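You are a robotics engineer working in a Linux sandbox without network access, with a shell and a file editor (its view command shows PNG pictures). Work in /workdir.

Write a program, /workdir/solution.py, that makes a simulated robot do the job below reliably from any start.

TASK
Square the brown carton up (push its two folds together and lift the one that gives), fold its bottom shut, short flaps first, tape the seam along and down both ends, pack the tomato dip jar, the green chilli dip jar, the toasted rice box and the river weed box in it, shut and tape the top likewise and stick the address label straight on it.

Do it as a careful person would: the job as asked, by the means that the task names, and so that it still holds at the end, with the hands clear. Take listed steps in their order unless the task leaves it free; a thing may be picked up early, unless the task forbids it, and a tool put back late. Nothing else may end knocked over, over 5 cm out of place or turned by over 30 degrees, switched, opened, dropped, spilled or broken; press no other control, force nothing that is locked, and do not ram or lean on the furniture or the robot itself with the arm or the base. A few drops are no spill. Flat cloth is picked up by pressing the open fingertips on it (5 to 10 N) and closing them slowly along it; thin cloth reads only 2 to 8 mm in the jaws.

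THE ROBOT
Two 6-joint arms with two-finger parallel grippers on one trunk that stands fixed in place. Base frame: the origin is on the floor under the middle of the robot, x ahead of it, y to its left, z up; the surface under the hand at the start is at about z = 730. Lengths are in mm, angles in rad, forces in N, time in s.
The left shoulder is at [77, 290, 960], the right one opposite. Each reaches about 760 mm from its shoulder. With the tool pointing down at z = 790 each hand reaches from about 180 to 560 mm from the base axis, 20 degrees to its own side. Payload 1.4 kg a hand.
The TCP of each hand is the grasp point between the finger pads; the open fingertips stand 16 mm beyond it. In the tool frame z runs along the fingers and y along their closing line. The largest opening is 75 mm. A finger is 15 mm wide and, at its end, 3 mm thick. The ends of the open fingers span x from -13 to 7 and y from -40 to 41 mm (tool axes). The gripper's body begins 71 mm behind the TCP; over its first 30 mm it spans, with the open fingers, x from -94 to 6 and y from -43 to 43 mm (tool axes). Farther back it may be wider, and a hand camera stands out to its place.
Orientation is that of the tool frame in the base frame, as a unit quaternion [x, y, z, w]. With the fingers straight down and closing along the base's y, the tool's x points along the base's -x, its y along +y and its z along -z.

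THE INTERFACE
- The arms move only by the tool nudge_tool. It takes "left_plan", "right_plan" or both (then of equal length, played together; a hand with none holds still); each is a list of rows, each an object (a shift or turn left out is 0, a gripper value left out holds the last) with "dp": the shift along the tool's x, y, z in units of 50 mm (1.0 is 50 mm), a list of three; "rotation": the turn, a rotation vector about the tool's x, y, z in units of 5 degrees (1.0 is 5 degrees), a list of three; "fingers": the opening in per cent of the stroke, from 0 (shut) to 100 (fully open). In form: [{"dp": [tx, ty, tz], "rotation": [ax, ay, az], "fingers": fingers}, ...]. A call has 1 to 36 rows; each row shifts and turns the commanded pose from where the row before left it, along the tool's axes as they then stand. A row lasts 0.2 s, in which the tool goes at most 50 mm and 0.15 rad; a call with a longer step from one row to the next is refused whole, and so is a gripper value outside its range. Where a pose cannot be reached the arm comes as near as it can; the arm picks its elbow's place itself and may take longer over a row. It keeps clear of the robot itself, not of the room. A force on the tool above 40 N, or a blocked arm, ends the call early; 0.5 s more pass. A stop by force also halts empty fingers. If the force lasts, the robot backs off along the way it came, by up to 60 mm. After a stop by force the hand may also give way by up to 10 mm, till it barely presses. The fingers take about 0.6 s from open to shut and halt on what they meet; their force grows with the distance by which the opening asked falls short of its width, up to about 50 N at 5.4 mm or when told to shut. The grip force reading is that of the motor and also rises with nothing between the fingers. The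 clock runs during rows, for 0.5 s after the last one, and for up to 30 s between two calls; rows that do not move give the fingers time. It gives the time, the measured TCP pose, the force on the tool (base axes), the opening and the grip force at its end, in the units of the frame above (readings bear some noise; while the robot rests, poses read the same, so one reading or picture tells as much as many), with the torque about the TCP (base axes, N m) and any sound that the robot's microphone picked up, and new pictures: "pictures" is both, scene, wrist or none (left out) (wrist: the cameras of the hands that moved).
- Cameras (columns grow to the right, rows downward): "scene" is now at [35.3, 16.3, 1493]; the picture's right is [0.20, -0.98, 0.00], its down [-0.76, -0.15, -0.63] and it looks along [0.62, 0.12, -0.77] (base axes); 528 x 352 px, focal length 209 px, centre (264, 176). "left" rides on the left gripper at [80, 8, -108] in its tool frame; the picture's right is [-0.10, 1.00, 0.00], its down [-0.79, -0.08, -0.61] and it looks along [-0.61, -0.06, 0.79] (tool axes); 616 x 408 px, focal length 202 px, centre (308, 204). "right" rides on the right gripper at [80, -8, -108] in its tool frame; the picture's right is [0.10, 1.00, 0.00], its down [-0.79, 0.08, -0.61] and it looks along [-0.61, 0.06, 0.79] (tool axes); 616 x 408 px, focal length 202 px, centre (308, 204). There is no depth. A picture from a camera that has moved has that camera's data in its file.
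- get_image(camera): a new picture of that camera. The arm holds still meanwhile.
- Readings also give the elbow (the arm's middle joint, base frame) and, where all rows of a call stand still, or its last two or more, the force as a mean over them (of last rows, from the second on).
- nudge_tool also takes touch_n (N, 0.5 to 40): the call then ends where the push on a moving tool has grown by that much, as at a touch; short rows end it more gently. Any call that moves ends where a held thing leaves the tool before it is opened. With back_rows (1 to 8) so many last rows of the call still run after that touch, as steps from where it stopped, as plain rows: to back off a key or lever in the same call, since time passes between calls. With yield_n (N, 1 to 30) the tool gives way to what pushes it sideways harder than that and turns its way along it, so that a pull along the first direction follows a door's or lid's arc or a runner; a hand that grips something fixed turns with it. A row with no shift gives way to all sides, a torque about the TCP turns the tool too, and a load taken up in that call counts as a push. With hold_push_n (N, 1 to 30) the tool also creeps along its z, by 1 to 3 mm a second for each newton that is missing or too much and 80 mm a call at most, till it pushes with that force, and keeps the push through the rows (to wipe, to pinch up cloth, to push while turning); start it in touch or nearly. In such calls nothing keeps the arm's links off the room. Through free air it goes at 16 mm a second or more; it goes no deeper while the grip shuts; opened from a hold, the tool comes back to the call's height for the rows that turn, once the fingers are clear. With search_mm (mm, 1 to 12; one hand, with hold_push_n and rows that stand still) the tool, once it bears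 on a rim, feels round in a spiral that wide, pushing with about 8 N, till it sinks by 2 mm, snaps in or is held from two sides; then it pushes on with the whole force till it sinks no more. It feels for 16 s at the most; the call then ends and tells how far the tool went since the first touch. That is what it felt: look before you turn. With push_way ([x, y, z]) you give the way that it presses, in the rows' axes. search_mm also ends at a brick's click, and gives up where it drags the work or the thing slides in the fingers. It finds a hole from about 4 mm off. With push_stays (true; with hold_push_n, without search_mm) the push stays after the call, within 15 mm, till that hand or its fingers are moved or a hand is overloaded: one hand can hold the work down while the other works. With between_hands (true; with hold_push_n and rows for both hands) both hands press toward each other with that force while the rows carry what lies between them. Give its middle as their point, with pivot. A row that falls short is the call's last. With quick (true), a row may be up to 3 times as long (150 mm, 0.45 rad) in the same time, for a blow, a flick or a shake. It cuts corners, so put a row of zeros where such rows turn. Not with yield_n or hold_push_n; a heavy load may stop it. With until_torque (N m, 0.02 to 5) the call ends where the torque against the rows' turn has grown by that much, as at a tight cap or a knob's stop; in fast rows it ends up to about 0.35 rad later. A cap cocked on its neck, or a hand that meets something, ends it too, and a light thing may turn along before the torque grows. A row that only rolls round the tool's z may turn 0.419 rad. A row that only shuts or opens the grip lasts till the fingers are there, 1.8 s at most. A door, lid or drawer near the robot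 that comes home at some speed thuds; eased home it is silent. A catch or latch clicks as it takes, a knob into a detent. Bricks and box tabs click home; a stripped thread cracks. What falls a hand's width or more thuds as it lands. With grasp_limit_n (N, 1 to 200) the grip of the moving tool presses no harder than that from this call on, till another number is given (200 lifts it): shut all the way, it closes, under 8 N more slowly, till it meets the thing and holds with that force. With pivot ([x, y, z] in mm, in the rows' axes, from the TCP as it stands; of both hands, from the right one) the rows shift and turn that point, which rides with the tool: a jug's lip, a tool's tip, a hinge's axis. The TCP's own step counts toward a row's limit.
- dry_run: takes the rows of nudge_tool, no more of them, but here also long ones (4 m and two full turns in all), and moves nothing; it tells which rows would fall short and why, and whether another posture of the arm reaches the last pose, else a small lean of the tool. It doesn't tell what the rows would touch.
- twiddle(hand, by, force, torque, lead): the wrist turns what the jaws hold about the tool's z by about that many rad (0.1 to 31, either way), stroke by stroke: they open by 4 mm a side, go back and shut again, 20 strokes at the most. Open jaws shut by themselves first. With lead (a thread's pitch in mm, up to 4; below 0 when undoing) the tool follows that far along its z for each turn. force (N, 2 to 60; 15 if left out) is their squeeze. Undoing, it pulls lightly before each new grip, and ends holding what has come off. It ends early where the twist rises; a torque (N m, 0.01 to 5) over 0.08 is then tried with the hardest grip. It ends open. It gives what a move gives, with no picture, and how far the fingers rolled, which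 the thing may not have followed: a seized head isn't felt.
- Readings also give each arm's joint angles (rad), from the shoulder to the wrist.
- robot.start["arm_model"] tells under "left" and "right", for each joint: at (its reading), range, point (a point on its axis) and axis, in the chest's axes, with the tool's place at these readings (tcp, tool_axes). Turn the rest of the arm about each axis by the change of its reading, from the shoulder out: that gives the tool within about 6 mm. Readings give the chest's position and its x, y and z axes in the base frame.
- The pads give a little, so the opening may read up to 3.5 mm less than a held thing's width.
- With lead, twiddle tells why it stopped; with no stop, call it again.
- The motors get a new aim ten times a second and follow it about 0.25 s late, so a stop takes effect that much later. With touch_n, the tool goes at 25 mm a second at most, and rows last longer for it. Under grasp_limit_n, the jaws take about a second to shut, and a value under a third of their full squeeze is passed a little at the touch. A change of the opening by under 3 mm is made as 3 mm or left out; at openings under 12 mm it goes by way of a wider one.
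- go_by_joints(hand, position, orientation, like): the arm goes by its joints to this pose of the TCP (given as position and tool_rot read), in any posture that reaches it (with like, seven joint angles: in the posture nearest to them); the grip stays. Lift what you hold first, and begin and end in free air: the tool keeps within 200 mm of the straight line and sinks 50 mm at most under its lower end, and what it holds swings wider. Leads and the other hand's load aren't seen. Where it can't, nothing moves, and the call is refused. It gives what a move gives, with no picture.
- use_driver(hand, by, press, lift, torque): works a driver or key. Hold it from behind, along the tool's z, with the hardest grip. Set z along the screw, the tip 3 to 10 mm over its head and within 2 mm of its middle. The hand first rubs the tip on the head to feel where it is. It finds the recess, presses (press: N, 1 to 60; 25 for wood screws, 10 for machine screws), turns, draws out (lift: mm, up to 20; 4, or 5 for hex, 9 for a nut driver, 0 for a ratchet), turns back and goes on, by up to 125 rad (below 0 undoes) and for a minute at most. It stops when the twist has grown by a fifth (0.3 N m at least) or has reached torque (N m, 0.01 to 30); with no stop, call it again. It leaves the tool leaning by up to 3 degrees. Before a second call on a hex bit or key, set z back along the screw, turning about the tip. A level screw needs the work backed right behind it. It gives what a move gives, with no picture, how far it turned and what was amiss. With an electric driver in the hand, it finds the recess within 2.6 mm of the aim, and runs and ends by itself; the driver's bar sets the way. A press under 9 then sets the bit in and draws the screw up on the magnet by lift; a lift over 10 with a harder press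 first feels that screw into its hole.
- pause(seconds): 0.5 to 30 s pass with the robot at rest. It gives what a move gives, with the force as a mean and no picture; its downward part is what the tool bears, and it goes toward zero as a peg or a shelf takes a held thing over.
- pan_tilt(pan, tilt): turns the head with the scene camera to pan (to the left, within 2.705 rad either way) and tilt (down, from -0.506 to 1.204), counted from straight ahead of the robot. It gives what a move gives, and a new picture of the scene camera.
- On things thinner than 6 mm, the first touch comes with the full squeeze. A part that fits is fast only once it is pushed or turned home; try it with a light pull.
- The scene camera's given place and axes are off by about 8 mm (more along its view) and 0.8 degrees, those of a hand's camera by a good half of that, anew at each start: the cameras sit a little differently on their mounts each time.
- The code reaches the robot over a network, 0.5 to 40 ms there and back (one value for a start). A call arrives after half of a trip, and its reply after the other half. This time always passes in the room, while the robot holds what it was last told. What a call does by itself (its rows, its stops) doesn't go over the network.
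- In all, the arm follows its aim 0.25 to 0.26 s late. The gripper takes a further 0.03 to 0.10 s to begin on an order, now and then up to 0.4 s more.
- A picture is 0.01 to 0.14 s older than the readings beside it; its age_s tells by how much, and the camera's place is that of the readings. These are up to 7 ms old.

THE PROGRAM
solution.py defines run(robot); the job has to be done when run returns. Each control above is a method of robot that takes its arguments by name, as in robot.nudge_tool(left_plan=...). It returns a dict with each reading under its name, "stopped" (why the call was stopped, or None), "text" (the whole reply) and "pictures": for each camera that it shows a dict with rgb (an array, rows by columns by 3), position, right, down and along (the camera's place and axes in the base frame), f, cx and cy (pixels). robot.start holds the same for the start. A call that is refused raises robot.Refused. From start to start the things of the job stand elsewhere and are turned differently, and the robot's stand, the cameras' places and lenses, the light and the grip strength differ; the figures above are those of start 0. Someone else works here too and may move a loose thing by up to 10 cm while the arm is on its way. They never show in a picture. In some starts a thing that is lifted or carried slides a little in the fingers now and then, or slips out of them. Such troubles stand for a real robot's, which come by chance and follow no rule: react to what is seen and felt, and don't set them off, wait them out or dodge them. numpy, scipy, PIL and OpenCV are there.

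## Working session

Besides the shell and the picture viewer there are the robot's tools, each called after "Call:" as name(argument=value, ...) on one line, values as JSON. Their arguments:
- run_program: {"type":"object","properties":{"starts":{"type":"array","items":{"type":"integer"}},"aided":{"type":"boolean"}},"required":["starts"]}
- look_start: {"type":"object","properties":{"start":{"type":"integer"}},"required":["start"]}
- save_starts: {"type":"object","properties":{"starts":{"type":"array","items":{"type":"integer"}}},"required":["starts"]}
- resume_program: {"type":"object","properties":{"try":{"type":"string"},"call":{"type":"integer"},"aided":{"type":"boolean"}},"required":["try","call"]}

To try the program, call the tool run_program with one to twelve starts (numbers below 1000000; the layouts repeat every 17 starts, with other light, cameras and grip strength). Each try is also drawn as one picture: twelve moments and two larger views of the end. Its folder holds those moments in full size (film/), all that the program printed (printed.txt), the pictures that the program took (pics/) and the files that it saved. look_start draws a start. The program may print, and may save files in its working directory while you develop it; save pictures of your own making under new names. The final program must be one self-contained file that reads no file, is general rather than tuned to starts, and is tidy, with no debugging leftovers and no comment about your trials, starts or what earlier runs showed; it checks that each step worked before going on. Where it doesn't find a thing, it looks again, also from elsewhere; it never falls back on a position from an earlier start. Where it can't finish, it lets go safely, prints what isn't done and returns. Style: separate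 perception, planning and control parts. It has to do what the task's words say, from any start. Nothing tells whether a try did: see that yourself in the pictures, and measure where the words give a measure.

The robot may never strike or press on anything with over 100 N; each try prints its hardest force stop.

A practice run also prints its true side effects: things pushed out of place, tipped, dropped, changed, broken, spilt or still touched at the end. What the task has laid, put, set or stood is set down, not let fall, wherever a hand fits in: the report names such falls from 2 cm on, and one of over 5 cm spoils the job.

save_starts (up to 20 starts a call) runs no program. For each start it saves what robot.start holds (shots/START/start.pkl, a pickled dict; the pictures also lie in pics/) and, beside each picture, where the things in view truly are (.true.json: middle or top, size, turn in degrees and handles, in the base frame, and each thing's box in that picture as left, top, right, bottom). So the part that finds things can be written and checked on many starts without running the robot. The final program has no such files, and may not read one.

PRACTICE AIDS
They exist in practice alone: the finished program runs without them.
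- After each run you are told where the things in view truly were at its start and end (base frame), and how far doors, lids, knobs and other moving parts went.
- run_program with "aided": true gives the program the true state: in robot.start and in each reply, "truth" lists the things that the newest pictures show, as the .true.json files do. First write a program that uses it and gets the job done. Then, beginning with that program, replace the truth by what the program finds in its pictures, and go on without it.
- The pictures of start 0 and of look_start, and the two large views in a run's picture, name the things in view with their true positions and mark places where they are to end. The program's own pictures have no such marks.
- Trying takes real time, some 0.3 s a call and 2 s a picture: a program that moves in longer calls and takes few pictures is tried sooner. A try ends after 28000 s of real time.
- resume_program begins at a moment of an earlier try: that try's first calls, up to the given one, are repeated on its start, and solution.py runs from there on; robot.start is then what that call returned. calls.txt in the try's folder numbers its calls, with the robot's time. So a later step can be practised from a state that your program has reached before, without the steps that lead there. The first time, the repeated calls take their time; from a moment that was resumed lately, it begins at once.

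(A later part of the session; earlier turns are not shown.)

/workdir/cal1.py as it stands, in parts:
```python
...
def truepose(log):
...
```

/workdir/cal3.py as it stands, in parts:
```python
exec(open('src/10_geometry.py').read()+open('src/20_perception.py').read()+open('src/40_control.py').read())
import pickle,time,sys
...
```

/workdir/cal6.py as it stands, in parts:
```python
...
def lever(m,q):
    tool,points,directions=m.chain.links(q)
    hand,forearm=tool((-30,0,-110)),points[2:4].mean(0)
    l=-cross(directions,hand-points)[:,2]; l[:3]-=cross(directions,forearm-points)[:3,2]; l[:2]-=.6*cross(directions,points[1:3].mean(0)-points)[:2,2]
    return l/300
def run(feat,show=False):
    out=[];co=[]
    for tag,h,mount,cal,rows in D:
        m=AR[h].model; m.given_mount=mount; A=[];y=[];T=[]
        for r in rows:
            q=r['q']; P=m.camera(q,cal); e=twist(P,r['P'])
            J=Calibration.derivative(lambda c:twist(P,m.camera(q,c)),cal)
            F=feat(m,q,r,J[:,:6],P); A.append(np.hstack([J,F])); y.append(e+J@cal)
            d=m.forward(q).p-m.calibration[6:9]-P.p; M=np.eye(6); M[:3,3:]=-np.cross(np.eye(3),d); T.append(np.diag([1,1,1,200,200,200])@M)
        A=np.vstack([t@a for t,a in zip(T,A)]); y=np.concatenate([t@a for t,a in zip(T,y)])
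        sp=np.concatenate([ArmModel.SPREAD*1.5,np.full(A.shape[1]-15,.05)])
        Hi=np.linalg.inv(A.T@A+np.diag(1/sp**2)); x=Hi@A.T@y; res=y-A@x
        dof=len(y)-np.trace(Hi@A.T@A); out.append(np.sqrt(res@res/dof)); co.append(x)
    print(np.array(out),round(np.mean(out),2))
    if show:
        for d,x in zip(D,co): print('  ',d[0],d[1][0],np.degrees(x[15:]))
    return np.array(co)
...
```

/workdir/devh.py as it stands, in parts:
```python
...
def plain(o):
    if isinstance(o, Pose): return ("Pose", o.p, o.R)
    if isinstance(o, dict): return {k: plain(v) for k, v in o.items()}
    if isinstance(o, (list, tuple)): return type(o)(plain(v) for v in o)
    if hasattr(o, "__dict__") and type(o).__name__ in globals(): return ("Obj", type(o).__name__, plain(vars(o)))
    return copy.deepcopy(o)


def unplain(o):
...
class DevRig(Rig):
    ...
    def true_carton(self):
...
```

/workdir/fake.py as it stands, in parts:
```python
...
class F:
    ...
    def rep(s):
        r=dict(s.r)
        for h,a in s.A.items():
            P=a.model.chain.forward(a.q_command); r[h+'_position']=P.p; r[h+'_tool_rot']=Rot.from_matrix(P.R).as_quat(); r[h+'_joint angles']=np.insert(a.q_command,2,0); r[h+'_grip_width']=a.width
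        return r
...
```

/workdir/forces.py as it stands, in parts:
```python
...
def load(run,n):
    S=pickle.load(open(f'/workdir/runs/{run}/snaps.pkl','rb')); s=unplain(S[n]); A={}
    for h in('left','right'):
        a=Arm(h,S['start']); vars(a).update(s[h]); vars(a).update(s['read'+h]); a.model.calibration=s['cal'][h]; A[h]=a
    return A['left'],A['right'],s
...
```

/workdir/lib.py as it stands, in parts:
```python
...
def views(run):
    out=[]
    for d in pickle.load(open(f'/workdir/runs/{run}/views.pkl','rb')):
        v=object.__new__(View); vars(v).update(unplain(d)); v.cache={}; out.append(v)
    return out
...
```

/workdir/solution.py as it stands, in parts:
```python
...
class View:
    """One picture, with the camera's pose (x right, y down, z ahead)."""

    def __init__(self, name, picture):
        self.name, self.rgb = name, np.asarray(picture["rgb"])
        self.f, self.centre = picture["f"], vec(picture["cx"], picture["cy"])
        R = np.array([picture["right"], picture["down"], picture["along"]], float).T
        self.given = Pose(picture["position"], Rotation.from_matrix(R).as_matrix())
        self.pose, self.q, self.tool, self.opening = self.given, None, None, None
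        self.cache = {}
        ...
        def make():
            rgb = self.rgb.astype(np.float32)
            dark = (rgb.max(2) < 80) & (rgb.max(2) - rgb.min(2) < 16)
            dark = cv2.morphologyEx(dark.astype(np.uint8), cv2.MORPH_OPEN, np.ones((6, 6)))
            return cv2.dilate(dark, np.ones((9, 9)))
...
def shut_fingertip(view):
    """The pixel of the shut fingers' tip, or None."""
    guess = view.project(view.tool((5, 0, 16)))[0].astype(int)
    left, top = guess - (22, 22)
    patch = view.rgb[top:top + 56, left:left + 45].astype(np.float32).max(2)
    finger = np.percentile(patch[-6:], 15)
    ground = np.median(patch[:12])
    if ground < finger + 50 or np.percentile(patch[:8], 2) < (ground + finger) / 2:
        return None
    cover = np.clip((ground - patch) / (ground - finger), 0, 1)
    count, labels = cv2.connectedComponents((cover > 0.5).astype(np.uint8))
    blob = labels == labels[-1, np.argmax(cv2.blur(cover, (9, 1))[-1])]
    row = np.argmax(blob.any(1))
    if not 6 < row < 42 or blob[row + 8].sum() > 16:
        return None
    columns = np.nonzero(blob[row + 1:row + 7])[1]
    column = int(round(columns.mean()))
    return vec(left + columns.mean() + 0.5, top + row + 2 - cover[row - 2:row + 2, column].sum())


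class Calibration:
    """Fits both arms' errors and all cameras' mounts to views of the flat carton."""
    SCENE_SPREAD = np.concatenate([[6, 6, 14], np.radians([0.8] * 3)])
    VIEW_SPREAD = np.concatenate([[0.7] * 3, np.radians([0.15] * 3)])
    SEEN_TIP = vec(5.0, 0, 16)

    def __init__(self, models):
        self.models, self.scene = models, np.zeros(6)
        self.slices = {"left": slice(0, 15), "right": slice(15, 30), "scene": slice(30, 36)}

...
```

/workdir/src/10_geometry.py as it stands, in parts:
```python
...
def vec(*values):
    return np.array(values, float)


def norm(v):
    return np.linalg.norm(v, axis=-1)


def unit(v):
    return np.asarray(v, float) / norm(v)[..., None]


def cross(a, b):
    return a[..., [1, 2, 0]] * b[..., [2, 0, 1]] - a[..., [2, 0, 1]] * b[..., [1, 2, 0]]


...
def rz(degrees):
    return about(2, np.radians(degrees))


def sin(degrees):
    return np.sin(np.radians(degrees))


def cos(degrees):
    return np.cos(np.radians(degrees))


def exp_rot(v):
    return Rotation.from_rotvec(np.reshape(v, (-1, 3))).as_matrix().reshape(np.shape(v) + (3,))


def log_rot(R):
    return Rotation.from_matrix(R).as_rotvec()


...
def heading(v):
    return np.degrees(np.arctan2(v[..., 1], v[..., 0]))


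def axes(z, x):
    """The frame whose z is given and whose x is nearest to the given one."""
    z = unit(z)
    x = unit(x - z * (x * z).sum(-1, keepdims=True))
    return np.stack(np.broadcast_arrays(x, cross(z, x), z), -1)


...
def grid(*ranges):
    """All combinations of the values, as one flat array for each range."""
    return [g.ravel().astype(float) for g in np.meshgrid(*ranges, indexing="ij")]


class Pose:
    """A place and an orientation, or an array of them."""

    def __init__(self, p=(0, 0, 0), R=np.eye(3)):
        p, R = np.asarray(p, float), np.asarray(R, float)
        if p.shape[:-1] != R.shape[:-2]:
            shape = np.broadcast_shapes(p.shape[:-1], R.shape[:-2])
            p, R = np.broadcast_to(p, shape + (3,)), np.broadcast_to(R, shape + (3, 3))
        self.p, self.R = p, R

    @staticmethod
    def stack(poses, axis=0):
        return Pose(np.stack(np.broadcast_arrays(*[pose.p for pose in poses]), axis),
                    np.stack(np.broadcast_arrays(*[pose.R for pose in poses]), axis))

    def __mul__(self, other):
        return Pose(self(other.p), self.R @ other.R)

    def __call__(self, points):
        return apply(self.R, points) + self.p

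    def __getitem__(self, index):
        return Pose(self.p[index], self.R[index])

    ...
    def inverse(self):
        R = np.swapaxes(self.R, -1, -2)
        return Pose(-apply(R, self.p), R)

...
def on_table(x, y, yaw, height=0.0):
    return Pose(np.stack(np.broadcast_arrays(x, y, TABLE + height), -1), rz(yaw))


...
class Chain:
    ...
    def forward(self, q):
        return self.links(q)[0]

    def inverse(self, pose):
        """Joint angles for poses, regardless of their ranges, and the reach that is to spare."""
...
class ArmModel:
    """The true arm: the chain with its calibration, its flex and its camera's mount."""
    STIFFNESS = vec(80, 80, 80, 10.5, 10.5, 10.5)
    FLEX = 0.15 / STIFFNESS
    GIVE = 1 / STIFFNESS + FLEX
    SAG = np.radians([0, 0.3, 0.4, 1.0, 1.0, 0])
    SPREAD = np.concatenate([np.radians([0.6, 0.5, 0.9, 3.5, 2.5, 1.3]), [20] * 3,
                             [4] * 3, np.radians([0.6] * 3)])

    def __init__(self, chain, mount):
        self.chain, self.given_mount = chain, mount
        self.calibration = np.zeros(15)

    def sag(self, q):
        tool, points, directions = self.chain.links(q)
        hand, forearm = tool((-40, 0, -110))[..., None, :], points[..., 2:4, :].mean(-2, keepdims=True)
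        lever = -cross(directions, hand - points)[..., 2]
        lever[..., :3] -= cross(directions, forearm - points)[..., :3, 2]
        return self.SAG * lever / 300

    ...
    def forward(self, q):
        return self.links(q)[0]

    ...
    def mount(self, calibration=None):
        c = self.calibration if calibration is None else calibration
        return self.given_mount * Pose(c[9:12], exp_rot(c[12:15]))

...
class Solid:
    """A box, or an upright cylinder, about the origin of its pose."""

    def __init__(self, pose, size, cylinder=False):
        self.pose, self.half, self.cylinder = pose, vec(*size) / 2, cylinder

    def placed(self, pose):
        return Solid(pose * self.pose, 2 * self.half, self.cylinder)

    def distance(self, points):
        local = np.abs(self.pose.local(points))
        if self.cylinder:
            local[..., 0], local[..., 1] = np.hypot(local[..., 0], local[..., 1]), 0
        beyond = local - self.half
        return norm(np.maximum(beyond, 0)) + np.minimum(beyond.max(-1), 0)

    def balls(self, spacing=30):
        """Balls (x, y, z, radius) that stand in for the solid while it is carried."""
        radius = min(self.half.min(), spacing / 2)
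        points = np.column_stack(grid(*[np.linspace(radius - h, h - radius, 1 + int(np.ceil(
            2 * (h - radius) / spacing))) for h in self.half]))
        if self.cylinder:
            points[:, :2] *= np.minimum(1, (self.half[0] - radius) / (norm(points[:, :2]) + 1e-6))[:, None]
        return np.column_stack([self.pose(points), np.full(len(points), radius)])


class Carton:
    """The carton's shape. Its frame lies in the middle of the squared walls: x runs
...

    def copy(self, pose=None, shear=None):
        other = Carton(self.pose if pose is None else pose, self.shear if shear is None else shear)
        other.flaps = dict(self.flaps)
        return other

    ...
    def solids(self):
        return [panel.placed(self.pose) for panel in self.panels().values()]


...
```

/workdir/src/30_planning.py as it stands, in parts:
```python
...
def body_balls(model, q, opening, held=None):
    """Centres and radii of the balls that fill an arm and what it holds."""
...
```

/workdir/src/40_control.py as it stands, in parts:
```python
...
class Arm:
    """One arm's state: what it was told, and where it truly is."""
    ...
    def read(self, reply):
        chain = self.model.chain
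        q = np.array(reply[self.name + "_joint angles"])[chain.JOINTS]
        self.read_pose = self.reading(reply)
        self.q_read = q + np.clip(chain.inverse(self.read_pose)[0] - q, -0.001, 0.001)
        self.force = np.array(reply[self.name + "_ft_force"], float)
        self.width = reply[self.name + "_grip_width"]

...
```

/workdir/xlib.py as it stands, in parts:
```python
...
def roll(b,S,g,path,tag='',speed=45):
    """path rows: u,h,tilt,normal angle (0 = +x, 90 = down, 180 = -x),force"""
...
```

View /workdir/pics/a.png

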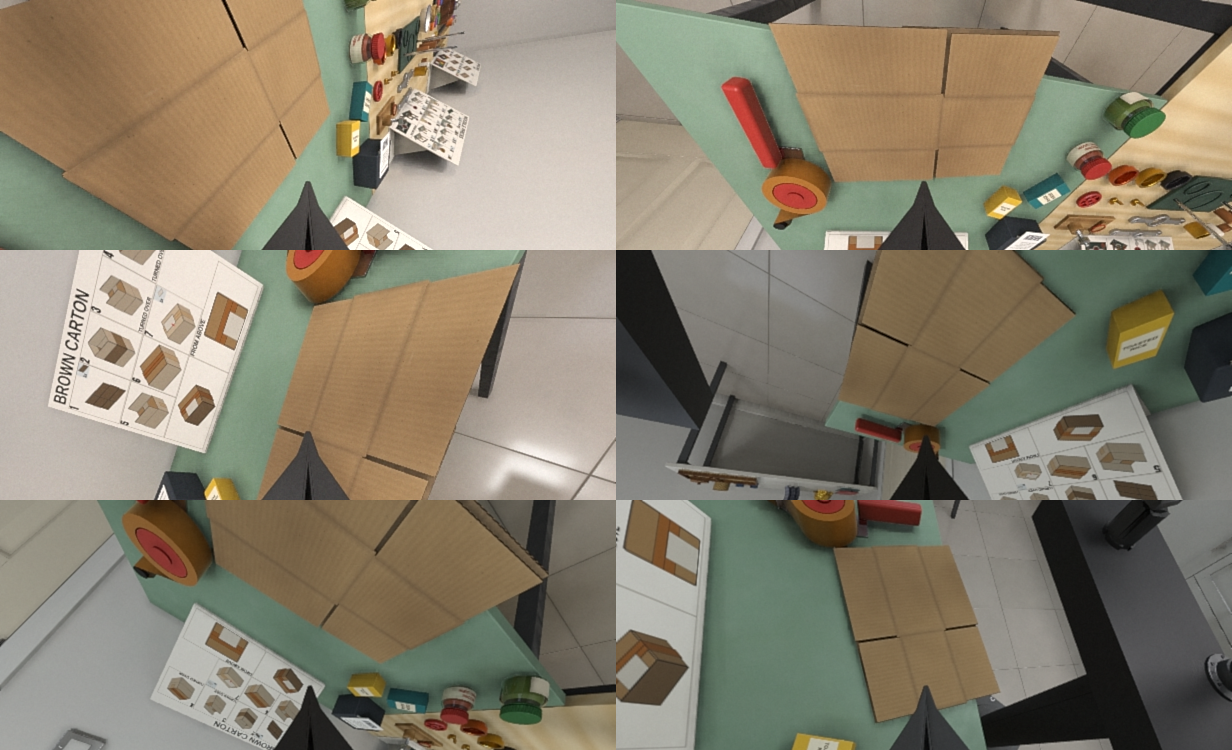

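```bash
cd /workdir && python - <<'EOF'
s=open('src/10_geometry.py').read()
s=s.replace('''    def balls(self, spacing=30):''','''    def vertices(self):
        if self.cylinder:
            angle, z = grid(range(0, 360, 15), (-1, 1))
            return self.pose(np.column_stack([1.005 * cos(angle), 1.005 * sin(angle), z]) * self.half)
        return self.pose(self.CORNERS * self.half)

    def balls(self, spacing=30):''')
s=s.replace('''about the origin of its pose."""

''','''about the origin of its pose."""
    CORNERS = np.column_stack(grid((-1, 1), (-1, 1), (-1, 1)))

''')
open('src/10_geometry.py','w').write(s)
EOF
cat > src/20_perception.py <<'EOF'


# ======================================================================
# Perception: pictures, silhouettes and calibration
# ======================================================================

# The middle and the half width of each paint, in log(red / green) and log(blue / green).
PAINTS = {"table": (-0.20, -0.15, 0.12, 0.11), "card": (0.24, -0.40, 0.16, 0.27),
          "tape": (0.48, -0.90, 0.19, 0.36), "red": (1.15, -0.12, 0.50, 0.30),
          "green": (-0.65, -0.55, 0.35, 0.24), "yellow": (0.16, -1.10, 0.15, 0.48),
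          "teal": (-0.90, 0.00, 0.46, 0.17), "white": (0.00, -0.04, 0.13, 0.16)}


class View:
    """One picture, with the camera's pose (x right, y down, z ahead)."""

    def __init__(self, name, picture):
        self.name, self.rgb = name, np.asarray(picture["rgb"])
        self.f, self.centre = picture["f"], vec(picture["cx"], picture["cy"])
        R = np.array([picture["right"], picture["down"], picture["along"]], float).T
        self.given = Pose(picture["position"], Rotation.from_matrix(R).as_matrix())
        self.pose, self.q, self.opening = self.given, None, None
        self.cast, self.table_level = np.zeros(2), 135.0
        self.blockers = np.zeros((0, 4))
        self.cache = {}

    def project(self, points, pose=None):
        local = (pose or self.pose).local(points)
        depth = local[..., 2]
        return local[..., :2] / np.maximum(depth, 8)[..., None] * self.f + self.centre, depth

    def at_height(self, pixels, z):
        flat = (np.asarray(pixels, float) - self.centre) / self.f
        rays = np.concatenate([flat, np.ones_like(flat[..., :1])], -1) @ self.pose.R.T
        return self.pose.p + rays * ((z - self.pose.p[2]) / np.minimum(rays[..., 2:], -1e-3))

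    @staticmethod
    def sample(image, pixels, outside=np.nan):
        return map_coordinates(image, [pixels[..., 1] - 0.5, pixels[..., 0] - 0.5], order=1, cval=outside)

    def colours(self):
        if "colours" not in self.cache:
            self.cache["colours"] = cv2.GaussianBlur(self.rgb.astype(np.float32), (0, 0), 0.6)
        return self.cache["colours"]

    def chroma(self):
        logs = np.log(self.colours() + 4)
        return logs[..., [0, 2]] - logs[..., 1:2] - self.cast

    def likeness(self, *paints):
        """For each pixel, from 0 to 1, how much it looks like one of the paints."""
        for paint in set(paints) - set(self.cache):
            off = (((self.chroma() - PAINTS[paint][:2]) / PAINTS[paint][2:]) ** 2).sum(-1)
            self.cache[paint] = (1 / (1 + off ** 3)).astype(np.float32)
            if paint == "white":
                self.cache[paint] *= np.clip(self.colours()[..., 1] / self.table_level * 3 - 2.2, 0, 1)
        return np.maximum.reduce([self.cache[paint] for paint in paints])

    def balance(self):
        """The camera's colour cast and its brightness, as the green table shows them."""
        chroma, level = self.chroma() - PAINTS["table"][:2], self.colours()[..., 1]
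        cast = np.zeros(2)
        for width in (0.13, 0.08, 0.06):
            table = (norm(chroma - cast) < width) & (level > 60)
            if table.sum() < 400:
                return self.cast, self.table_level
            cast = np.median(chroma[table], 0)
        return self.cast + cast, float(np.median(level[table]))

    def sees(self, points, border=4):
        """Whether points lie in the picture with no part of the robot before them."""
        pixels, depth = self.project(points)
        free = (depth > 25) & (np.abs(pixels - self.centre) < self.centre - border).all(-1)
        rays, balls = points - self.pose.p, self.blockers[:, :3] - self.pose.p
        along = unit(rays) @ balls.T
        aside = np.sqrt(np.maximum((balls ** 2).sum(1) - along ** 2, 0))
        hidden = (aside < self.blockers[:, 3] + 2) & (along > 0) & (along < norm(rays)[..., None] + 5)
        return free & ~hidden[..., norm(balls) > self.blockers[:, 3] + 15].any(-1)

    def share(self, points, *paints):
        """The part of some points that shows a paint, and the part of them that is in sight."""
        seen = self.sees(points)
        values = self.sample(self.likeness(*paints), self.project(points[seen])[0], 0)
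        return (float((values > 0.5).mean()) if seen.any() else 0.0), float(seen.mean())


def twist(before, after):
    return np.concatenate([after.p - before.p, log_rot(after.R @ before.R.T)])


def twisted(pose, change):
    return Pose(pose.p + change[:3], exp_rot(change[3:6]) @ pose.R)


def derivative(function, values, h=1e-4):
    """The derivatives of an array function, one for each value along the first axis."""
    at = function(values)
    return np.array([(function(values + h * e) - at) / h for e in np.eye(len(values))]).reshape(-1, *at.shape)


class Sighting:
    """The outer silhouette of some convex bodies in one view, and the edges found near it."""

    def __init__(self, view, pose, bodies, paints, reach):
        self.view, self.pose = view, pose
        self.trace(bodies)
        self.pixels, depth = view.project(self.points, pose)
        self.scale = view.f / np.maximum(depth, 25)
        self.shifts, self.found = np.zeros(len(depth)), np.zeros(len(depth), bool)
        self.good = self.found
        if len(depth):
            self.seek(paints, np.clip(reach * np.median(self.scale), 2, 45))

    def trace(self, bodies):
        """Set points along the silhouette; each is a blend of two of the bodies' vertices."""
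        vertices = np.vstack(bodies)
        pixels, depth = self.view.project(vertices, self.pose)
        ends, owners = [], []
        for k, first in enumerate(np.cumsum([0] + [len(body) for body in bodies[:-1]])):
            hull = first + cv2.convexHull(np.float32(pixels[first:first + len(bodies[k])]), returnPoints=False)[:, 0]
            ends += zip(hull, np.roll(hull, -1))
            owners += [k] * len(hull)
        (a, b), owners = np.array(ends).T, np.array(owners)
        length = norm(pixels[b] - pixels[a]) + 1e-9
        normals = (pixels[b] - pixels[a])[:, ::-1] * (1, -1) / length[:, None]
        step = 2.5 if self.view.name == "scene" else 5.0
        counts = np.minimum(length / step + 0.75, 60).astype(int) * (np.minimum(depth[a], depth[b]) > 8)
        edge = np.repeat(np.arange(len(a)), counts)
        part = (np.arange(len(edge)) - np.repeat(np.cumsum(counts) - counts, counts) + 0.5) / counts[edge]
        blend = np.eye(len(vertices))[a[edge]] * (1 - part[:, None]) + np.eye(len(vertices))[b[edge]] * part[:, None]
        points = blend @ vertices
        outside = self.view.project(points, self.pose)[0] + 2.5 * normals[edge]
        beyond = outside @ normals.T - (pixels[a] * normals).sum(1)
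        covered = (np.maximum.reduceat(beyond, np.unique(owners, return_index=True)[1], 1) < 1).any(1)
        keep = ~covered & self.view.sees(points)
        self.blend, self.points, self.normals = blend[keep], points[keep], normals[edge][keep]

    def seek(self, paints, reach):
        """Find across the silhouette where the paint ends, then the exact place of that edge."""
        offsets = np.arange(-round(reach) - 2, round(reach) + 2.1, 0.5)
        line = self.pixels[:, None] + offsets[:, None] * self.normals[:, None]
        profile = self.view.sample(self.view.likeness(*paints), line)
        steps = np.nan_to_num(profile[:, :-8] + profile[:, 2:-6] - profile[:, 6:-2] - profile[:, 8:]) / 2
        best = np.argmax(steps - 0.2 * np.abs(offsets[4:-4]) / reach, 1)
        rows, window = np.arange(len(best))[:, None], best[:, None] + np.arange(9)
        colours = np.stack([self.view.sample(channel, line[rows, window], 0)
                            for channel in np.moveaxis(self.view.colours(), -1, 0)], -1)
        contrast = colours[:, :1] - colours[:, -1:]
        cover = ((colours - colours[:, -1:]) * contrast).sum(-1) / ((contrast ** 2).sum(-1) + 1e-3)
        self.shifts = offsets[best] + 0.5 * (np.clip(cover, -0.2, 1.2).sum(1) - 0.5)
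        self.found = steps[rows[:, 0], best] > 0.4

    def gradients(self, pose, points):
        """How each point's picture moves outward as the point moves in the room."""
        local = pose.local(points)
        depth = np.maximum(local[:, 2:], 8)
        along = -(self.normals * local[:, :2]).sum(1, keepdims=True) / depth
        return np.hstack([self.normals, along]) * self.view.f / depth @ pose.R.T

    def by_camera(self, pose, points):
        """The same for the camera's shift and turn, both in base axes."""
        gradients = self.gradients(pose, points)
        return np.hstack([-gradients, -cross(points - pose.p, gradients)])


class Fit:
    """A shape's values, changed till its silhouette lies on the edges in some views.

    bodies_of(change) gives the shape's convex bodies as arrays of vertices, spread tells
    how far each value may be off, and reach how far (mm) edges are sought at first."""
    VIEW_SPREAD = np.concatenate([[1.0] * 3, np.radians([0.2] * 3)])

    def __init__(self, views, bodies_of, spread, paints, reach, view_spread=VIEW_SPREAD):
        count = len(spread)
        prior = np.diag(1 / np.concatenate([spread, *[view_spread] * len(views)]) ** 2)
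        x = np.zeros(len(prior))
        for reach in [*np.geomspace(reach, 4, 2 + int(3 * np.log(reach / 4))), 4]:
            bodies = bodies_of(x[:count])
            motions = derivative(lambda change: np.vstack(bodies_of(change)), x[:count])
            self.sightings, J = [], []
            for i, view in enumerate(views):
                own = slice(count + 6 * i, count + 6 * i + 6)
                sighting = Sighting(view, twisted(view.pose, x[own]), bodies, paints, reach)
                rows = np.zeros((len(sighting.points), len(x)))
                rows[:, :count] = (sighting.blend @ motions * sighting.gradients(
                    sighting.pose, sighting.points)).sum(-1).T
                rows[:, own] = sighting.by_camera(sighting.pose, sighting.points)
                self.sightings.append(sighting)
                J.append(rows)
            x, errors, self.information = self.solve(x, np.vstack(J), prior, reach)
        self.change, self.cameras = x[:count], x[count:].reshape(-1, 6)
        for sighting, own in zip(self.sightings, np.split(errors, np.cumsum([len(rows) for rows in J]))):
            sighting.good = sighting.found & (np.abs(own) < 1 + 1.2 * sighting.scale)
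        self.count = sum(sighting.good.sum() for sighting in self.sightings)
        self.quality = self.count / (len(errors) + 5)

    def solve(self, x, J, prior, reach):
        shifts, found, scale = (np.concatenate([getattr(sighting, name) for sighting in self.sightings])
                                for name in ("shifts", "found", "scale"))
        width = 0.4 + scale * reach / 6
        step = np.zeros(len(x))
        for loose in (4, 2, 1, 1):
            weights = found / (1 + ((J @ step - shifts) / (loose * width)) ** 2) ** 1.5 / (2 * width ** 2)
            information = J.T @ (J * weights[:, None]) + prior
            step = np.linalg.solve(information, J.T @ (weights * shifts) - prior @ x)
        return x + step, J @ step - shifts, information

    def doubt(self):
        """How far each value may still be off."""
        return np.sqrt(np.diag(np.linalg.inv(self.information)))[:len(self.change)]


def shut_fingertip(view, guess):
    """The pixel of the shut fingers' tip, or None."""
    left, top = guess.astype(int) - (22, 22)
    patch = view.rgb[top:top + 56, left:left + 45].astype(np.float32).max(2)
    finger = np.percentile(patch[-6:], 15)
    ground = np.median(patch[:12])
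    if ground < finger + 50 or np.percentile(patch[:8], 2) < (ground + finger) / 2:
        return None
    cover = np.clip((ground - patch) / (ground - finger), 0, 1)
    labels = cv2.connectedComponents((cover > 0.5).astype(np.uint8))[1]
    blob = labels == labels[-1, np.argmax(cv2.blur(cover, (9, 1))[-1])]
    row = np.argmax(blob.any(1))
    if not 6 < row < 42 or blob[row + 8].sum() > 16:
        return None
    columns = np.nonzero(blob[row + 1:row + 7])[1]
    column = int(round(columns.mean()))
    return vec(left + columns.mean() + 0.5, top + row + 2 - cover[row - 2:row + 2, column].sum())


class Calibration:
    """Fits both arms' errors and all cameras' mounts to views of the flat carton."""
    SCENE_SPREAD = np.concatenate([[6, 6, 14], np.radians([0.8] * 3)])
    ROUGH_SPREAD = vec(15, 15, 15, 0.06, 0.06, 0.06)
    SEEN_TIP = vec(5.0, 0, 16)
    HOME = vec(0, 0.45, 1.45, 1.25, 1.57, 0)
    PARTS = {"left": slice(0, 15), "right": slice(15, 30), "scene": slice(30, 36)}

    def __init__(self, models):
        self.models, self.scene = models, np.zeros(6)

    def camera(self, view, values=None):
        if view.name == "scene":
            values = self.scene if values is None else values
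            return view.given * Pose(values[:3], exp_rot(values[3:]))
        model = self.models[view.name]
        return model.camera(view.q, model.calibration if values is None else values)

    def fit(self, views, place):
        """Calibrate; place is the carton's (x, y, yaw). Returns it and the usable views."""
        tips = {hand: [shut_fingertip(view, view.project(self.SEEN_TIP, model.given_mount)[0])
                       for view in views if view.name == hand and view.opening < 1]
                for hand, model in self.models.items()}
        x = np.concatenate([*[model.calibration for model in self.models.values()], self.scene, place])
        for reach, spread in ((50, self.ROUGH_SPREAD), (12, self.ROUGH_SPREAD / 5), (6, self.ROUGH_SPREAD / 8)):
            carton = Carton.flat(*x[36:])
            bodies, matches = [solid.vertices() for solid in carton.solids()], []
            for view in views:
                self.place(view)
                fit = Fit([view], lambda change: bodies, [], ["card"], reach, spread)
                if fit.count > 40 and fit.quality > 0.6:
                    matches.append((fit.sightings[0], carton.pose.local(fit.sightings[0].points)))
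            for _ in range(4):
                x -= self.step(x, matches, tips)
            for hand, model in self.models.items():
                model.calibration = x[self.PARTS[hand]].copy()
            self.scene = x[self.PARTS["scene"]].copy()
        for view in views:
            self.place(view)
        return x[36:], [sighting.view for sighting, _ in matches]

    def place(self, view):
        """Give a view its calibrated pose; a hand in its own picture moves with it."""
        pose = self.camera(view)
        if view.name != "scene":
            view.blockers[:, :3] = (pose * view.pose.inverse())(view.blockers[:, :3])
        view.pose = pose

    def step(self, x, matches, tips):
        spread = np.concatenate([ArmModel.SPREAD, ArmModel.SPREAD, self.SCENE_SPREAD])
        H = np.diag(np.concatenate([1 / spread ** 2, [1e-6] * 3]))
        g = np.concatenate([x[:36] / spread ** 2, np.zeros(3)])
        carton = Carton.flat(*x[36:]).pose
        for sighting, local in matches:
            view, points = sighting.view, carton(local)
            part = self.PARTS[view.name]
            pose = self.camera(view, x[part])
            errors = ((view.project(points, pose)[0] - sighting.pixels) * sighting.normals).sum(1) - sighting.shifts
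            gradients, by_camera = sighting.gradients(pose, points), sighting.by_camera(pose, points)
            J = np.zeros((len(points), len(x)))
            J[:, part] = by_camera @ derivative(lambda values: twist(pose, self.camera(view, values)), x[part]).T
            J[:, 36:38] = gradients[:, :2]
            J[:, 38] = np.radians(cross(points - vec(*x[36:38], 0), gradients)[:, 2])
            J, errors, noise = J[sighting.good], errors[sighting.good], by_camera[sighting.good] * Fit.VIEW_SPREAD
            W = np.linalg.inv(noise @ noise.T + np.diag((0.7 + sighting.scale[sighting.good]) ** 2))
            W /= 1 + max(0, errors @ W @ errors / len(errors) - 0.3)
            H += J.T @ W @ J
            g += J.T @ W @ errors
        for hand, model in self.models.items():
            part = self.PARTS[hand]
            found = [tip for tip in tips[hand] if tip is not None]
            view = next((sighting.view for sighting, _ in matches if sighting.view.name == hand), None)

            def extra(values):
                shift = model.chain.forward(self.HOME + values[:6]).p - model.chain.forward(self.HOME).p
                errors = (shift + values[6:9]) / 5
                if view is None or len(found) < 2:
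                    return errors
                pixel = view.project(self.SEEN_TIP, model.mount(values))[0]
                return np.concatenate([errors, (pixel - np.median(found, 0)) / 0.7])
            J = derivative(extra, x[part]).T
            H[part, part] += J.T @ J
            g[part] += J.T @ extra(x[part])
        return np.linalg.solve(H, g)
EOF
python - <<'EOF'
s=open('/workdir/src/10_geometry.py').read()
s=s.replace('''    def copy(self, pose=None, shear=None):''','''    @staticmethod
    def flat(x, y, yaw, shear=2.1):
        """Lying on its front wall, whose middle is at x, y."""
        return Carton(on_table(x, y, yaw, Carton.HALF[2]), shear)

    def copy(self, pose=None, shear=None):''')
open('/workdir/src/10_geometry.py','w').write(s)
EOF
cat > plib.py <<'EOF'
from lib import *
import json,warnings
warnings.filterwarnings('ignore')
def truth_all(s,vs=()):
    T={}; j=json.load(open(f'shots/{s%17}/pics/000_scene.true.json')); j=j if isinstance(j,list) else j['things']
    for t in j+[t for v in vs for t in v.truth or []]: T[t['name']]=t
    return T
def truth_place(s,vs=()):
    b=object.__new__(DevRig); b.gauge=Pose(); b.seen=b.T=truth_all(s,vs); c=b.true_carton(); o=c.pose((0,0,-78.5)); return vec(o[0],o[1],heading(c.pose.R[:,0]))
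def survey(s,run='070'):
    vs=views(f'{run}_start{s}'); st=unplain(pickle.load(open(f'runs/{run}_start{s}/snaps.pkl','rb')))['start']
    A={h:Arm(h,st) for h in('left','right')}; bal={h:View(h,p).balance() for h,p in st['pictures'].items()}
    for v in vs:
        v.cast,v.table_level=bal[v.name]; v.blockers=np.zeros((0,4))
        if v.name!='scene': c,r=body_balls(A[v.name].model,v.q,v.opening); v.blockers=np.column_stack([c,r])
    return vs,A
def draw(f,i=0,sc=2,pad=15):
    s=f.sightings[i]; im=cv2.resize(s.view.rgb[...,::-1],None,fx=sc,fy=sc,interpolation=cv2.INTER_CUBIC)
    for p,g,fo,t in zip(s.pixels,s.good,s.found,s.pixels+s.shifts[:,None]*s.normals):
        cv2.circle(im,tuple(((p*sc-.5)*4).astype(int).tolist()),4,(0,255,255) if g else (0,0,255) if fo else (255,0,0),-1,cv2.LINE_AA,2)
    if not len(s.pixels): return im
    lo=np.maximum(s.pixels.min(0)-pad,0)*sc; hi=(s.pixels.max(0)+pad)*sc
    return im[int(lo[1]):int(hi[1]),int(lo[0]):int(hi[0])]
def sheet(ims,cols,w,h,out='pics/a.png'):
    o=[]
    for im in ims:
        k=min(w/im.shape[1],h/im.shape[0]); im=cv2.resize(im,None,fx=k,fy=k,interpolation=cv2.INTER_AREA if k<1 else cv2.INTER_CUBIC)[:h,:w]; c=np.zeros((h,w,3),np.uint8); c[:im.shape[0],:im.shape[1]]=im; o.append(c)
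    o+=[o[0]*0]*(-len(o)%cols); cv2.imwrite(out,np.vstack([np.hstack(o[i:i+cols]) for i in range(0,len(o),cols)]))
EOF
cat > t.py <<'EOF'
from plib import *
for s in (0,5,7):
    vs,A=survey(s); place=truth_place(s,vs); C=Calibration({h:a.model for h,a in A.items()})
    t=time.time(); pl,ok=C.fit(vs,place+(6,-6,1)); print(s,pl-place,len(ok),len(vs),round(time.time()-t,1),vs[0].cast*100,vs[5].cast*100)
    for h,a in A.items():
        c=a.model.calibration; print('  ',h,np.degrees(c[:6]),c[6:12],np.degrees(c[12:]))
    B=[x.vertices() for x in Carton.flat(*pl).solids()]; F=[Fit([v],lambda c:B,[],['card'],8,vec(5,5,5,.02,.02,.02)) for v in vs]
    print('  q',(100*np.array([f.quality for f in F])).round(0).astype(int)); print('  d',np.array([norm(f.cameras[0,:3]) for f in F]))
    print('  bias',np.array([np.median((f.sightings[0].shifts/f.sightings[0].scale)[f.sightings[0].good]) for f in F]))
    if s==0: sheet([draw(F[i]) for i in (2,4,8,15,20,21)],3,480,330)
EOF
python t.py
```

```text
0 [-0.9 -2.5 -0.6] 26 26 2.3 [-1.7 -1.4] [-1.6 -0.6]
   left [-0.7 -0.7 -0.1  2.  -2.   1.2] [ 7.2  1.9 -4.5  2.7 -1.4 -7.3] [ 0.8 -0.3  0. ]
   right [-0.  -0.8  0.8  1.4  1.5  1.3] [8.7 0.9 2.2 0.7 1.2 7.6] [0.1 0.3 0.8]
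  q [94 92 93 95 97 94 86 96 97 96 97 96 96 95 96 97 97 92 90 97 96 95 97 94 98 97]
  d [3.6 2.7 3.1 2.  0.5 0.6 2.6 2.9 1.2 1.5 2.6 1.2 3.2 1.  2.2 0.7 1.9 5.6 4.4 1.8 2.3 2.5 3.3 2.8 1.6 2.5]
  bias [-0.3 -0.2 -0.1 -0.  -0.1 -0.  -0.2 -0.  -0.  -0.1 -0.  -0.1 -0.  -0.  -0.1 -0.  -0.2  0.  -0.1 -0.1 -0.2 -0.1 -0.2 -0.1 -0.1 -0.1]
5 [-1.9 -0.5 -0.4] 27 27 2.7 [ 3.1 -1.1] [ 5.  -1.6]
   left [-0.1 -0.7 -0.2  0.1 -0.6 -2.6] [ 1.9 -0.8 -2.4 -1.7 -3.4 -7.2] [ 0.1 -0.5  0.6]
   right [-0.5 -0.7  0.5  4.4 -1.1 -1.5] [20.4  1.6 -2.7 -0.8 -0.5  1.2] [ 0.1  0.1 -0.5]
  q [93 94 96 97 96 97 91 96 97 94 97 97 96 93 95 97 94 93 96 95 95 86 96 96 97 97 93]
  d [1.6 2.2 0.7 0.9 1.4 0.5 2.  2.1 0.7 0.6 3.4 2.  1.4 3.1 3.4 1.4 2.5 2.8 6.  2.2 2.2 3.5 2.7 2.3 2.3 2.1 4.9]
  bias [-0.1 -0.1 -0.1 -0.  -0.1 -0.1 -0.  -0.1 -0.1 -0.  -0.1 -0.1 -0.1 -0.1  0.  -0.1 -0.1 -0.1 -0.1 -0.   0.1  0.2 -0.1 -0.1  0.   0.  -0. ]
7 [-0.9 -3.1 -0.5] 27 27 2.8 [-0.4  1.4] [0.9 0.8]
   left [-0.6 -0.2 -0.3  2.9 -1.1 -1.3] [12.2 -2.4 -4.7  4.2 -0.8 -6.3] [-0.2  0.2  0.5]
   right [-0.2 -0.7  0.6 -4.9  0.6 -1.7] [-16.2   1.7   5.7   3.8   0.8   4.6] [ 0.2  0.3 -0.3]
  q [95 93 93 96 97 94 92 91 91 95 95 96 96 94 97 97 96 95 91 95 96 96 94 93 98 97 98]
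  d [2.4 1.6 1.7 2.3 1.2 1.8 1.5 1.3 1.6 1.  2.  4.9 2.5 7.  2.  2.4 1.1 2.3 2.8 1.3 1.8 2.  2.1 2.  0.9 1.9 3.5]
  bias [-0.1 -0.1 -0.1 -0.1 -0.2 -0.  -0.1 -0.1 -0.1 -0.1 -0.1 -0.1 -0.1  0.1 -0.1 -0.1 -0.  -0.  -0.  -0.  -0.  -0.1 -0.1 -0.  -0.  -0.  -0.1]
```

View /workdir/pics/a.png

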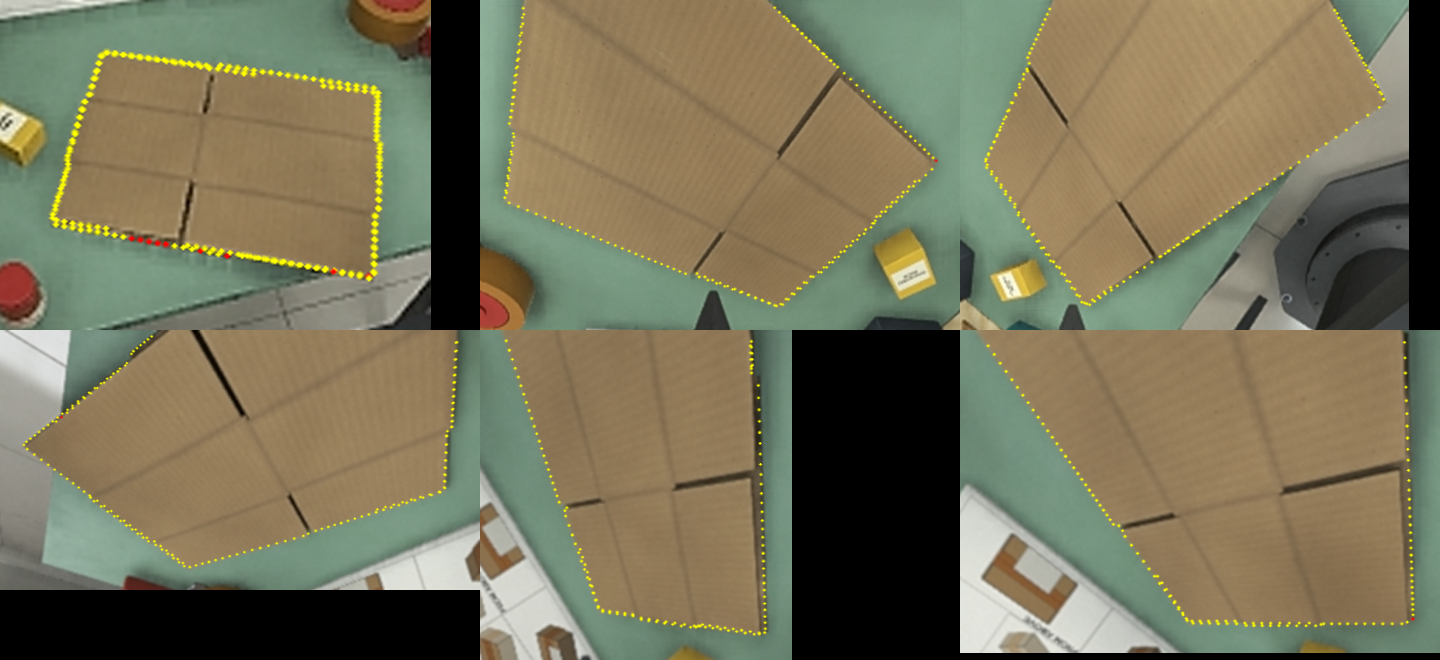

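```bash
cd /workdir && cat > cal5.py <<'EOF'
from plib import *
from cal1 import truepose
D=[]
def add(tag,vs,A,place):
    C=Calibration({h:a.model for h,a in A.items()}); pl,n=C.fit(vs,place); B=[x.vertices() for x in Carton.flat(*pl).solids()]
    print(tag,pl-place,[A[h].model.calibration[9:12] for h in A])
    for h in A:
        rows=[]; prev=None
        for v in vs:
            if v.name!=h: continue
            f=Fit([v],lambda c:B,[],['card'],8,vec(30,30,30,.1,.1,.1))
            if f.quality>.7: rows.append(dict(P=twisted(v.pose,f.cameras[0]),q=v.q_read,H=f.information,prev=prev))
            prev=v.q_read
        D.append((tag,h,A[h].model.given_mount,A[h].model.calibration,rows))
for s in (0,5,7):
    vs,A=survey(s); add(s,vs,A,truth_place(s,vs))
for s in (5,11,13):
    st=pickle.load(open(f'shots/{s}/start.pkl','rb')); log=pickle.load(open(f'runs/012_start{s}/log.pkl','rb'))
    o,R=truepose(log); A={h:Arm(h,st) for h in ('left','right')}; vs=[]; bal={h:View(h,p).balance() for h,p in st['pictures'].items()}
    for r in log[1:]:
        for h,p in r['pictures'].items():
            v=View(h,p); v.cast,v.table_level=bal[h]
            if h!='scene':
                m=A[h].model; q=m.chain.inverse(Pose(*r['p'+h[0]]))[0]; v.q=q+m.sag(q); v.q_read=q; v.opening=0; v.blockers=np.column_stack(body_balls(m,v.q,0))
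            vs.append(v)
    add(100+s,vs,A,vec(o[0],o[1],heading(R[:,0])))
pickle.dump(plain(D),open('cal5.pkl','wb'))
EOF
python cal5.py 2>&1 | tail -7
python - <<'EOF'
s=open('/workdir/cal6.py').read()
s=s.replace("Calibration.derivative(lambda c:twist(P,m.camera(q,c)),cal)","derivative(lambda c:twist(P,m.camera(q,c)),cal).T")
s=s.replace("T.append(np.diag([1,1,1,200,200,200])@M)","T.append(np.linalg.cholesky(np.linalg.inv(np.linalg.inv(r['H'])+np.diag(np.r_[[.7]*3,[.002]*3]**2))).T)")
open('/workdir/cal6.py','w').write(s)
EOF
python cal6.py | grep -v '^  '; python -c "
from cal6 import *
c=run(lambda m,q,r,J,P:np.hstack([(J*lever(m,q))[:,1:],J*(0 if r['prev'] is None else np.tanh((q-r['prev'])*20))]))
print(np.degrees(c[:,15:]).mean(0),np.degrees(c[:,15:]).std(0)); print(np.degrees(c[:,:6]).mean(0),np.degrees(c[:,:6]).std(0),c[:,6:12].mean(0),c[:,6:12].std(0))"
```

```text
0 [-0.9  -2.51 -0.59] [array([ 2.72, -1.45, -7.27]), array([0.72, 1.18, 7.55])]
5 [-1.97 -0.53 -0.38] [array([-1.72, -3.43, -7.48]), array([-0.76, -0.55,  1.18])]
7 [-1.   -3.09 -0.51] [array([ 4.22, -0.75, -6.36]), array([3.83, 0.75, 4.64])]
105 [-5.84 -0.93 -0.09] [array([-1.79, -3.98, -7.61]), array([-1.18, -0.8 ,  0.24])]
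111 [-2.45  0.44  0.16] [array([ 2.37, -2.49, -3.57]), array([-0.75, -2.73, -8.28])]
113 [-0.43  0.46  0.21] [array([2.28, 7.5 , 3.34]), array([-1.06,  0.94, -2.22])]
none [1.32 1.57 1.32 1.12 1.27 1.34 1.32 1.34 1.06 1.23 1.22 1.18] 1.28
grav [1.31 1.24 1.34 1.06 1.27 1.34 1.3  1.22 1.02 1.11 1.19 1.11] 1.21
sign [1.27 1.28 1.37 1.06 1.29 1.18 1.28 1.21 1.03 1.1  1.19 1.08] 1.2
back [1.29 1.22 1.24 1.05 1.22 1.31 1.29 1.24 1.01 1.1  1.18 1.1 ] 1.19
scale [1.32 1.25 1.35 0.94 1.2  1.31 1.26 1.23 1.03 1.1  1.15 1.11] 1.19
sincos [1.35 1.27 1.36 0.94 1.25 1.29 1.25 1.22 1.02 1.1  1.15 1.09] 1.19
[1.29 1.22 1.24 1.05 1.22 1.31 1.29 1.24 1.01 1.1  1.18 1.1 ] 1.19
[ 0.12  0.18  0.55 -0.05  0.95 -0.06 -0.03 -0.01  0.01 -0.01 -0.01] [0.11 0.35 0.51 1.7  1.8  0.08 0.05 0.08 0.07 0.07 0.07]
[-0.25 -0.09  0.07  0.69 -0.06 -0.84] [0.37 0.52 0.59 2.62 1.43 1.38] [ 1.53 -0.82 -1.    0.72 -0.49 -2.64] [11.3   1.97  3.48  1.87  2.86  5.64]
```

```bash
cd /workdir && sed -i 's/\[4\] \* 3, np.radians(\[0.6\] \* 3)\])/[3, 3, 6], np.radians([0.5] * 3)])/' src/10_geometry.py
cat > t.py <<'EOF'
from plib import *
ims=[]
for s in (0,5,7):
    vs,A=survey(s); place=truth_place(s,vs); C=Calibration({h:a.model for h,a in A.items()}); pl,ok=C.fit(vs,place); G=on_table(*pl)*on_table(*place).inverse()
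    T=truth_all(s,vs); hv=[v for v in vs if v.name!='scene']
    def near(p): return sorted([v for v in hv if v.sees(p[None],25)[0]],key=lambda v:norm(v.pose.p-p))[:8]
    def go(name,make,spread,paints,P,reach=10):
        V=near(P.p+20*Z); f=Fit(V,lambda c:[x.placed(P*Pose((c[0],c[1],0),rz(c[2]))).vertices() for x in make(c[3:])],[10,10,5]+spread,paints,reach)
        print(s,name,len(V),f.change,f.doubt()[3:],round(f.quality,2))
        if s==5 and V: ims.append(draw(f,int(np.argmax([x.good.sum() for x in f.sightings])),4))
    base=lambda n:G*on_table(*T[n]['centre'][:2],T[n]['yaw'])
    for n,p in(('tomato dip jar','red'),('green chilli dip jar','green')):
        go(p,lambda c:[Solid(Pose((0,0,66+c[2]-(14+c[1])/2)),(52+c[0],52+c[0],14+c[1]),True)],[3,4,2],[p],base(n))
    for n,p in(('toasted rice box','yellow'),('river weed box','teal')):
        go(p,lambda c:[Solid(Pose((0,0,T[n]['size'][2]/2)),T[n]['size']+c)],[2,2,2],[p],base(n))
    go('label',lambda c:[Solid(Pose((0,0,75+c[2])),(76+c[0],114+c[1],.2))],[2,2,2],['white'],base('address label'))
    if 'red tape gun' in T:
        go('roll',lambda c:[Solid(Pose((41,10,29+c[1])),(105+c[0],105+c[0],50+c[2]),True)],[3,3,3],['tape','red'],base('red tape gun'))
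        go('handle',lambda c:[Solid(Pose((-87,-16,29+c[3])),vec(134,22,36)+c[:3])],[3,3,3,3],['red'],base('red tape gun'))
        go('hub',lambda c:[Solid(Pose((41,10,55+c[1])),(70+c[0],70+c[0],1),True)],[6,3],['red'],base('red tape gun'))
    print([ (k,t['centre'],t['yaw'],t['size']) for k,t in T.items() if 'gun' in k or 'feeder' in k or 'leaflet' in k])
sheet(ims,4,350,300)
EOF
python t.py
```

```text
0 red 8 [ 0.5 -0.8 -1.7 -8.4  0.9 -2.5] [0.3 0.8 1. ] 0.86
0 green 8 [-0.1  0.  -0.4 -8.9  0.7 -2.2] [0.4 0.6 1.1] 0.95
0 yellow 8 [-0.9 -1.7  0.4 -1.4 -1.5 -1.2] [0.3 0.7 0.7] 0.9
0 teal 8 [ 0.1 -1.7 -0.2 -0.7 -1.2 -1. ] [0.4 0.6 0.6] 0.87
0 label 8 [ 0.4 -0.7 -0.1  1.5  1.8 -2.7] [0.7 1.  1.1] 0.96
0 roll 8 [-3.2 -1.4  0.1 -0.7  0.2 -2. ] [0.9 1.6 0.7] 0.7
0 handle 8 [ 0.4 -2.6  0.8 -6.7 -4.6 -7.1 -0.8] [0.9 0.9 0.9 1.6] 0.87
0 hub 8 [-4.2 -1.1  1.   2.8 -1.3] [0.6 1.6] 0.98
[('red tape gun', [537.0, -483.0, 759.0], 0.0, [307.0, 125.0, 58.0]), ('label feeder', [682.0, 135.0, 767.0], -94.0, [120.0, 118.0, 75.0])]
5 red 8 [ 0.4 -0.5 -0.  -8.9  0.6 -2.3] [0.5 0.6 1.4] 0.97
5 green 8 [ 0.5  0.2  0.3 -8.4  0.9 -2. ] [0.5 0.7 1.4] 0.97
5 yellow 8 [-0.8  1.7 -0.1 -1.3 -2.5 -1.3] [0.4 0.5 0.5] 0.86
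5 teal 8 [ 2.6 -2.1 -0.4 -1.  -1.4 -1.4] [0.9 0.5 0.8] 0.81
5 label 8 [-0.  -2.  -0.3  0.9  0.2 -4. ] [1.2 0.8 1.1] 0.86
5 roll 8 [-3.6 -1.2  0.3 -3.  -2.  -0.1] [0.8 1.4 0.9] 0.64
5 handle 8 [ 1.  -1.6  0.1 -7.  -4.3 -7.5 -1.6] [0.8 0.4 0.6 1.3] 0.85
5 hub 8 [-3.4 -0.  -0.2  2.9 -3.4] [0.5 1.3] 0.94
[('red tape gun', [566.0, -437.0, 759.0], -1.0, [307.0, 125.0, 58.0]), ('label feeder', [761.0, 128.0, 767.0], -97.0, [120.0, 118.0, 75.0])]
7 red 8 [ 1.2  1.  -0.8 -9.4 -1.7 -3.9] [0.4 1.5 1.2] 0.77
7 green 8 [ 0.9 -0.1 -0.4 -8.5  0.6 -2.3] [0.4 0.7 1.1] 0.91
7 yellow 8 [-0.2 -0.5 -0.1 -0.9 -2.  -1.2] [0.4 0.6 0.6] 0.9
7 teal 8 [-1.2  1.4 -0.7 -1.3 -1.2 -0.4] [0.4 0.7 0.7] 0.84
7 label 8 [ 1.7 -0.1 -0.1  1.2  0.8 -2.2] [0.7 0.8 1.3] 0.94
7 roll 8 [-5.8 -1.5  0.3 -3.  -0.9 -1.7] [1.  1.3 0.9] 0.53
7 handle 8 [-0.7 -3.3  0.7 -6.  -6.  -5.4 -1.2] [0.7 0.5 0.6 1.2] 0.89
7 hub 8 [-4.6 -1.3 -0.   3.5 -2.5] [0.5 1.1] 0.95
[('red tape gun', [568.0, -510.0, 759.0], 12.0, [307.0, 125.0, 58.0]), ('label feeder', [670.0, 81.0, 767.0], -97.0, [120.0, 118.0, 75.0])]
```

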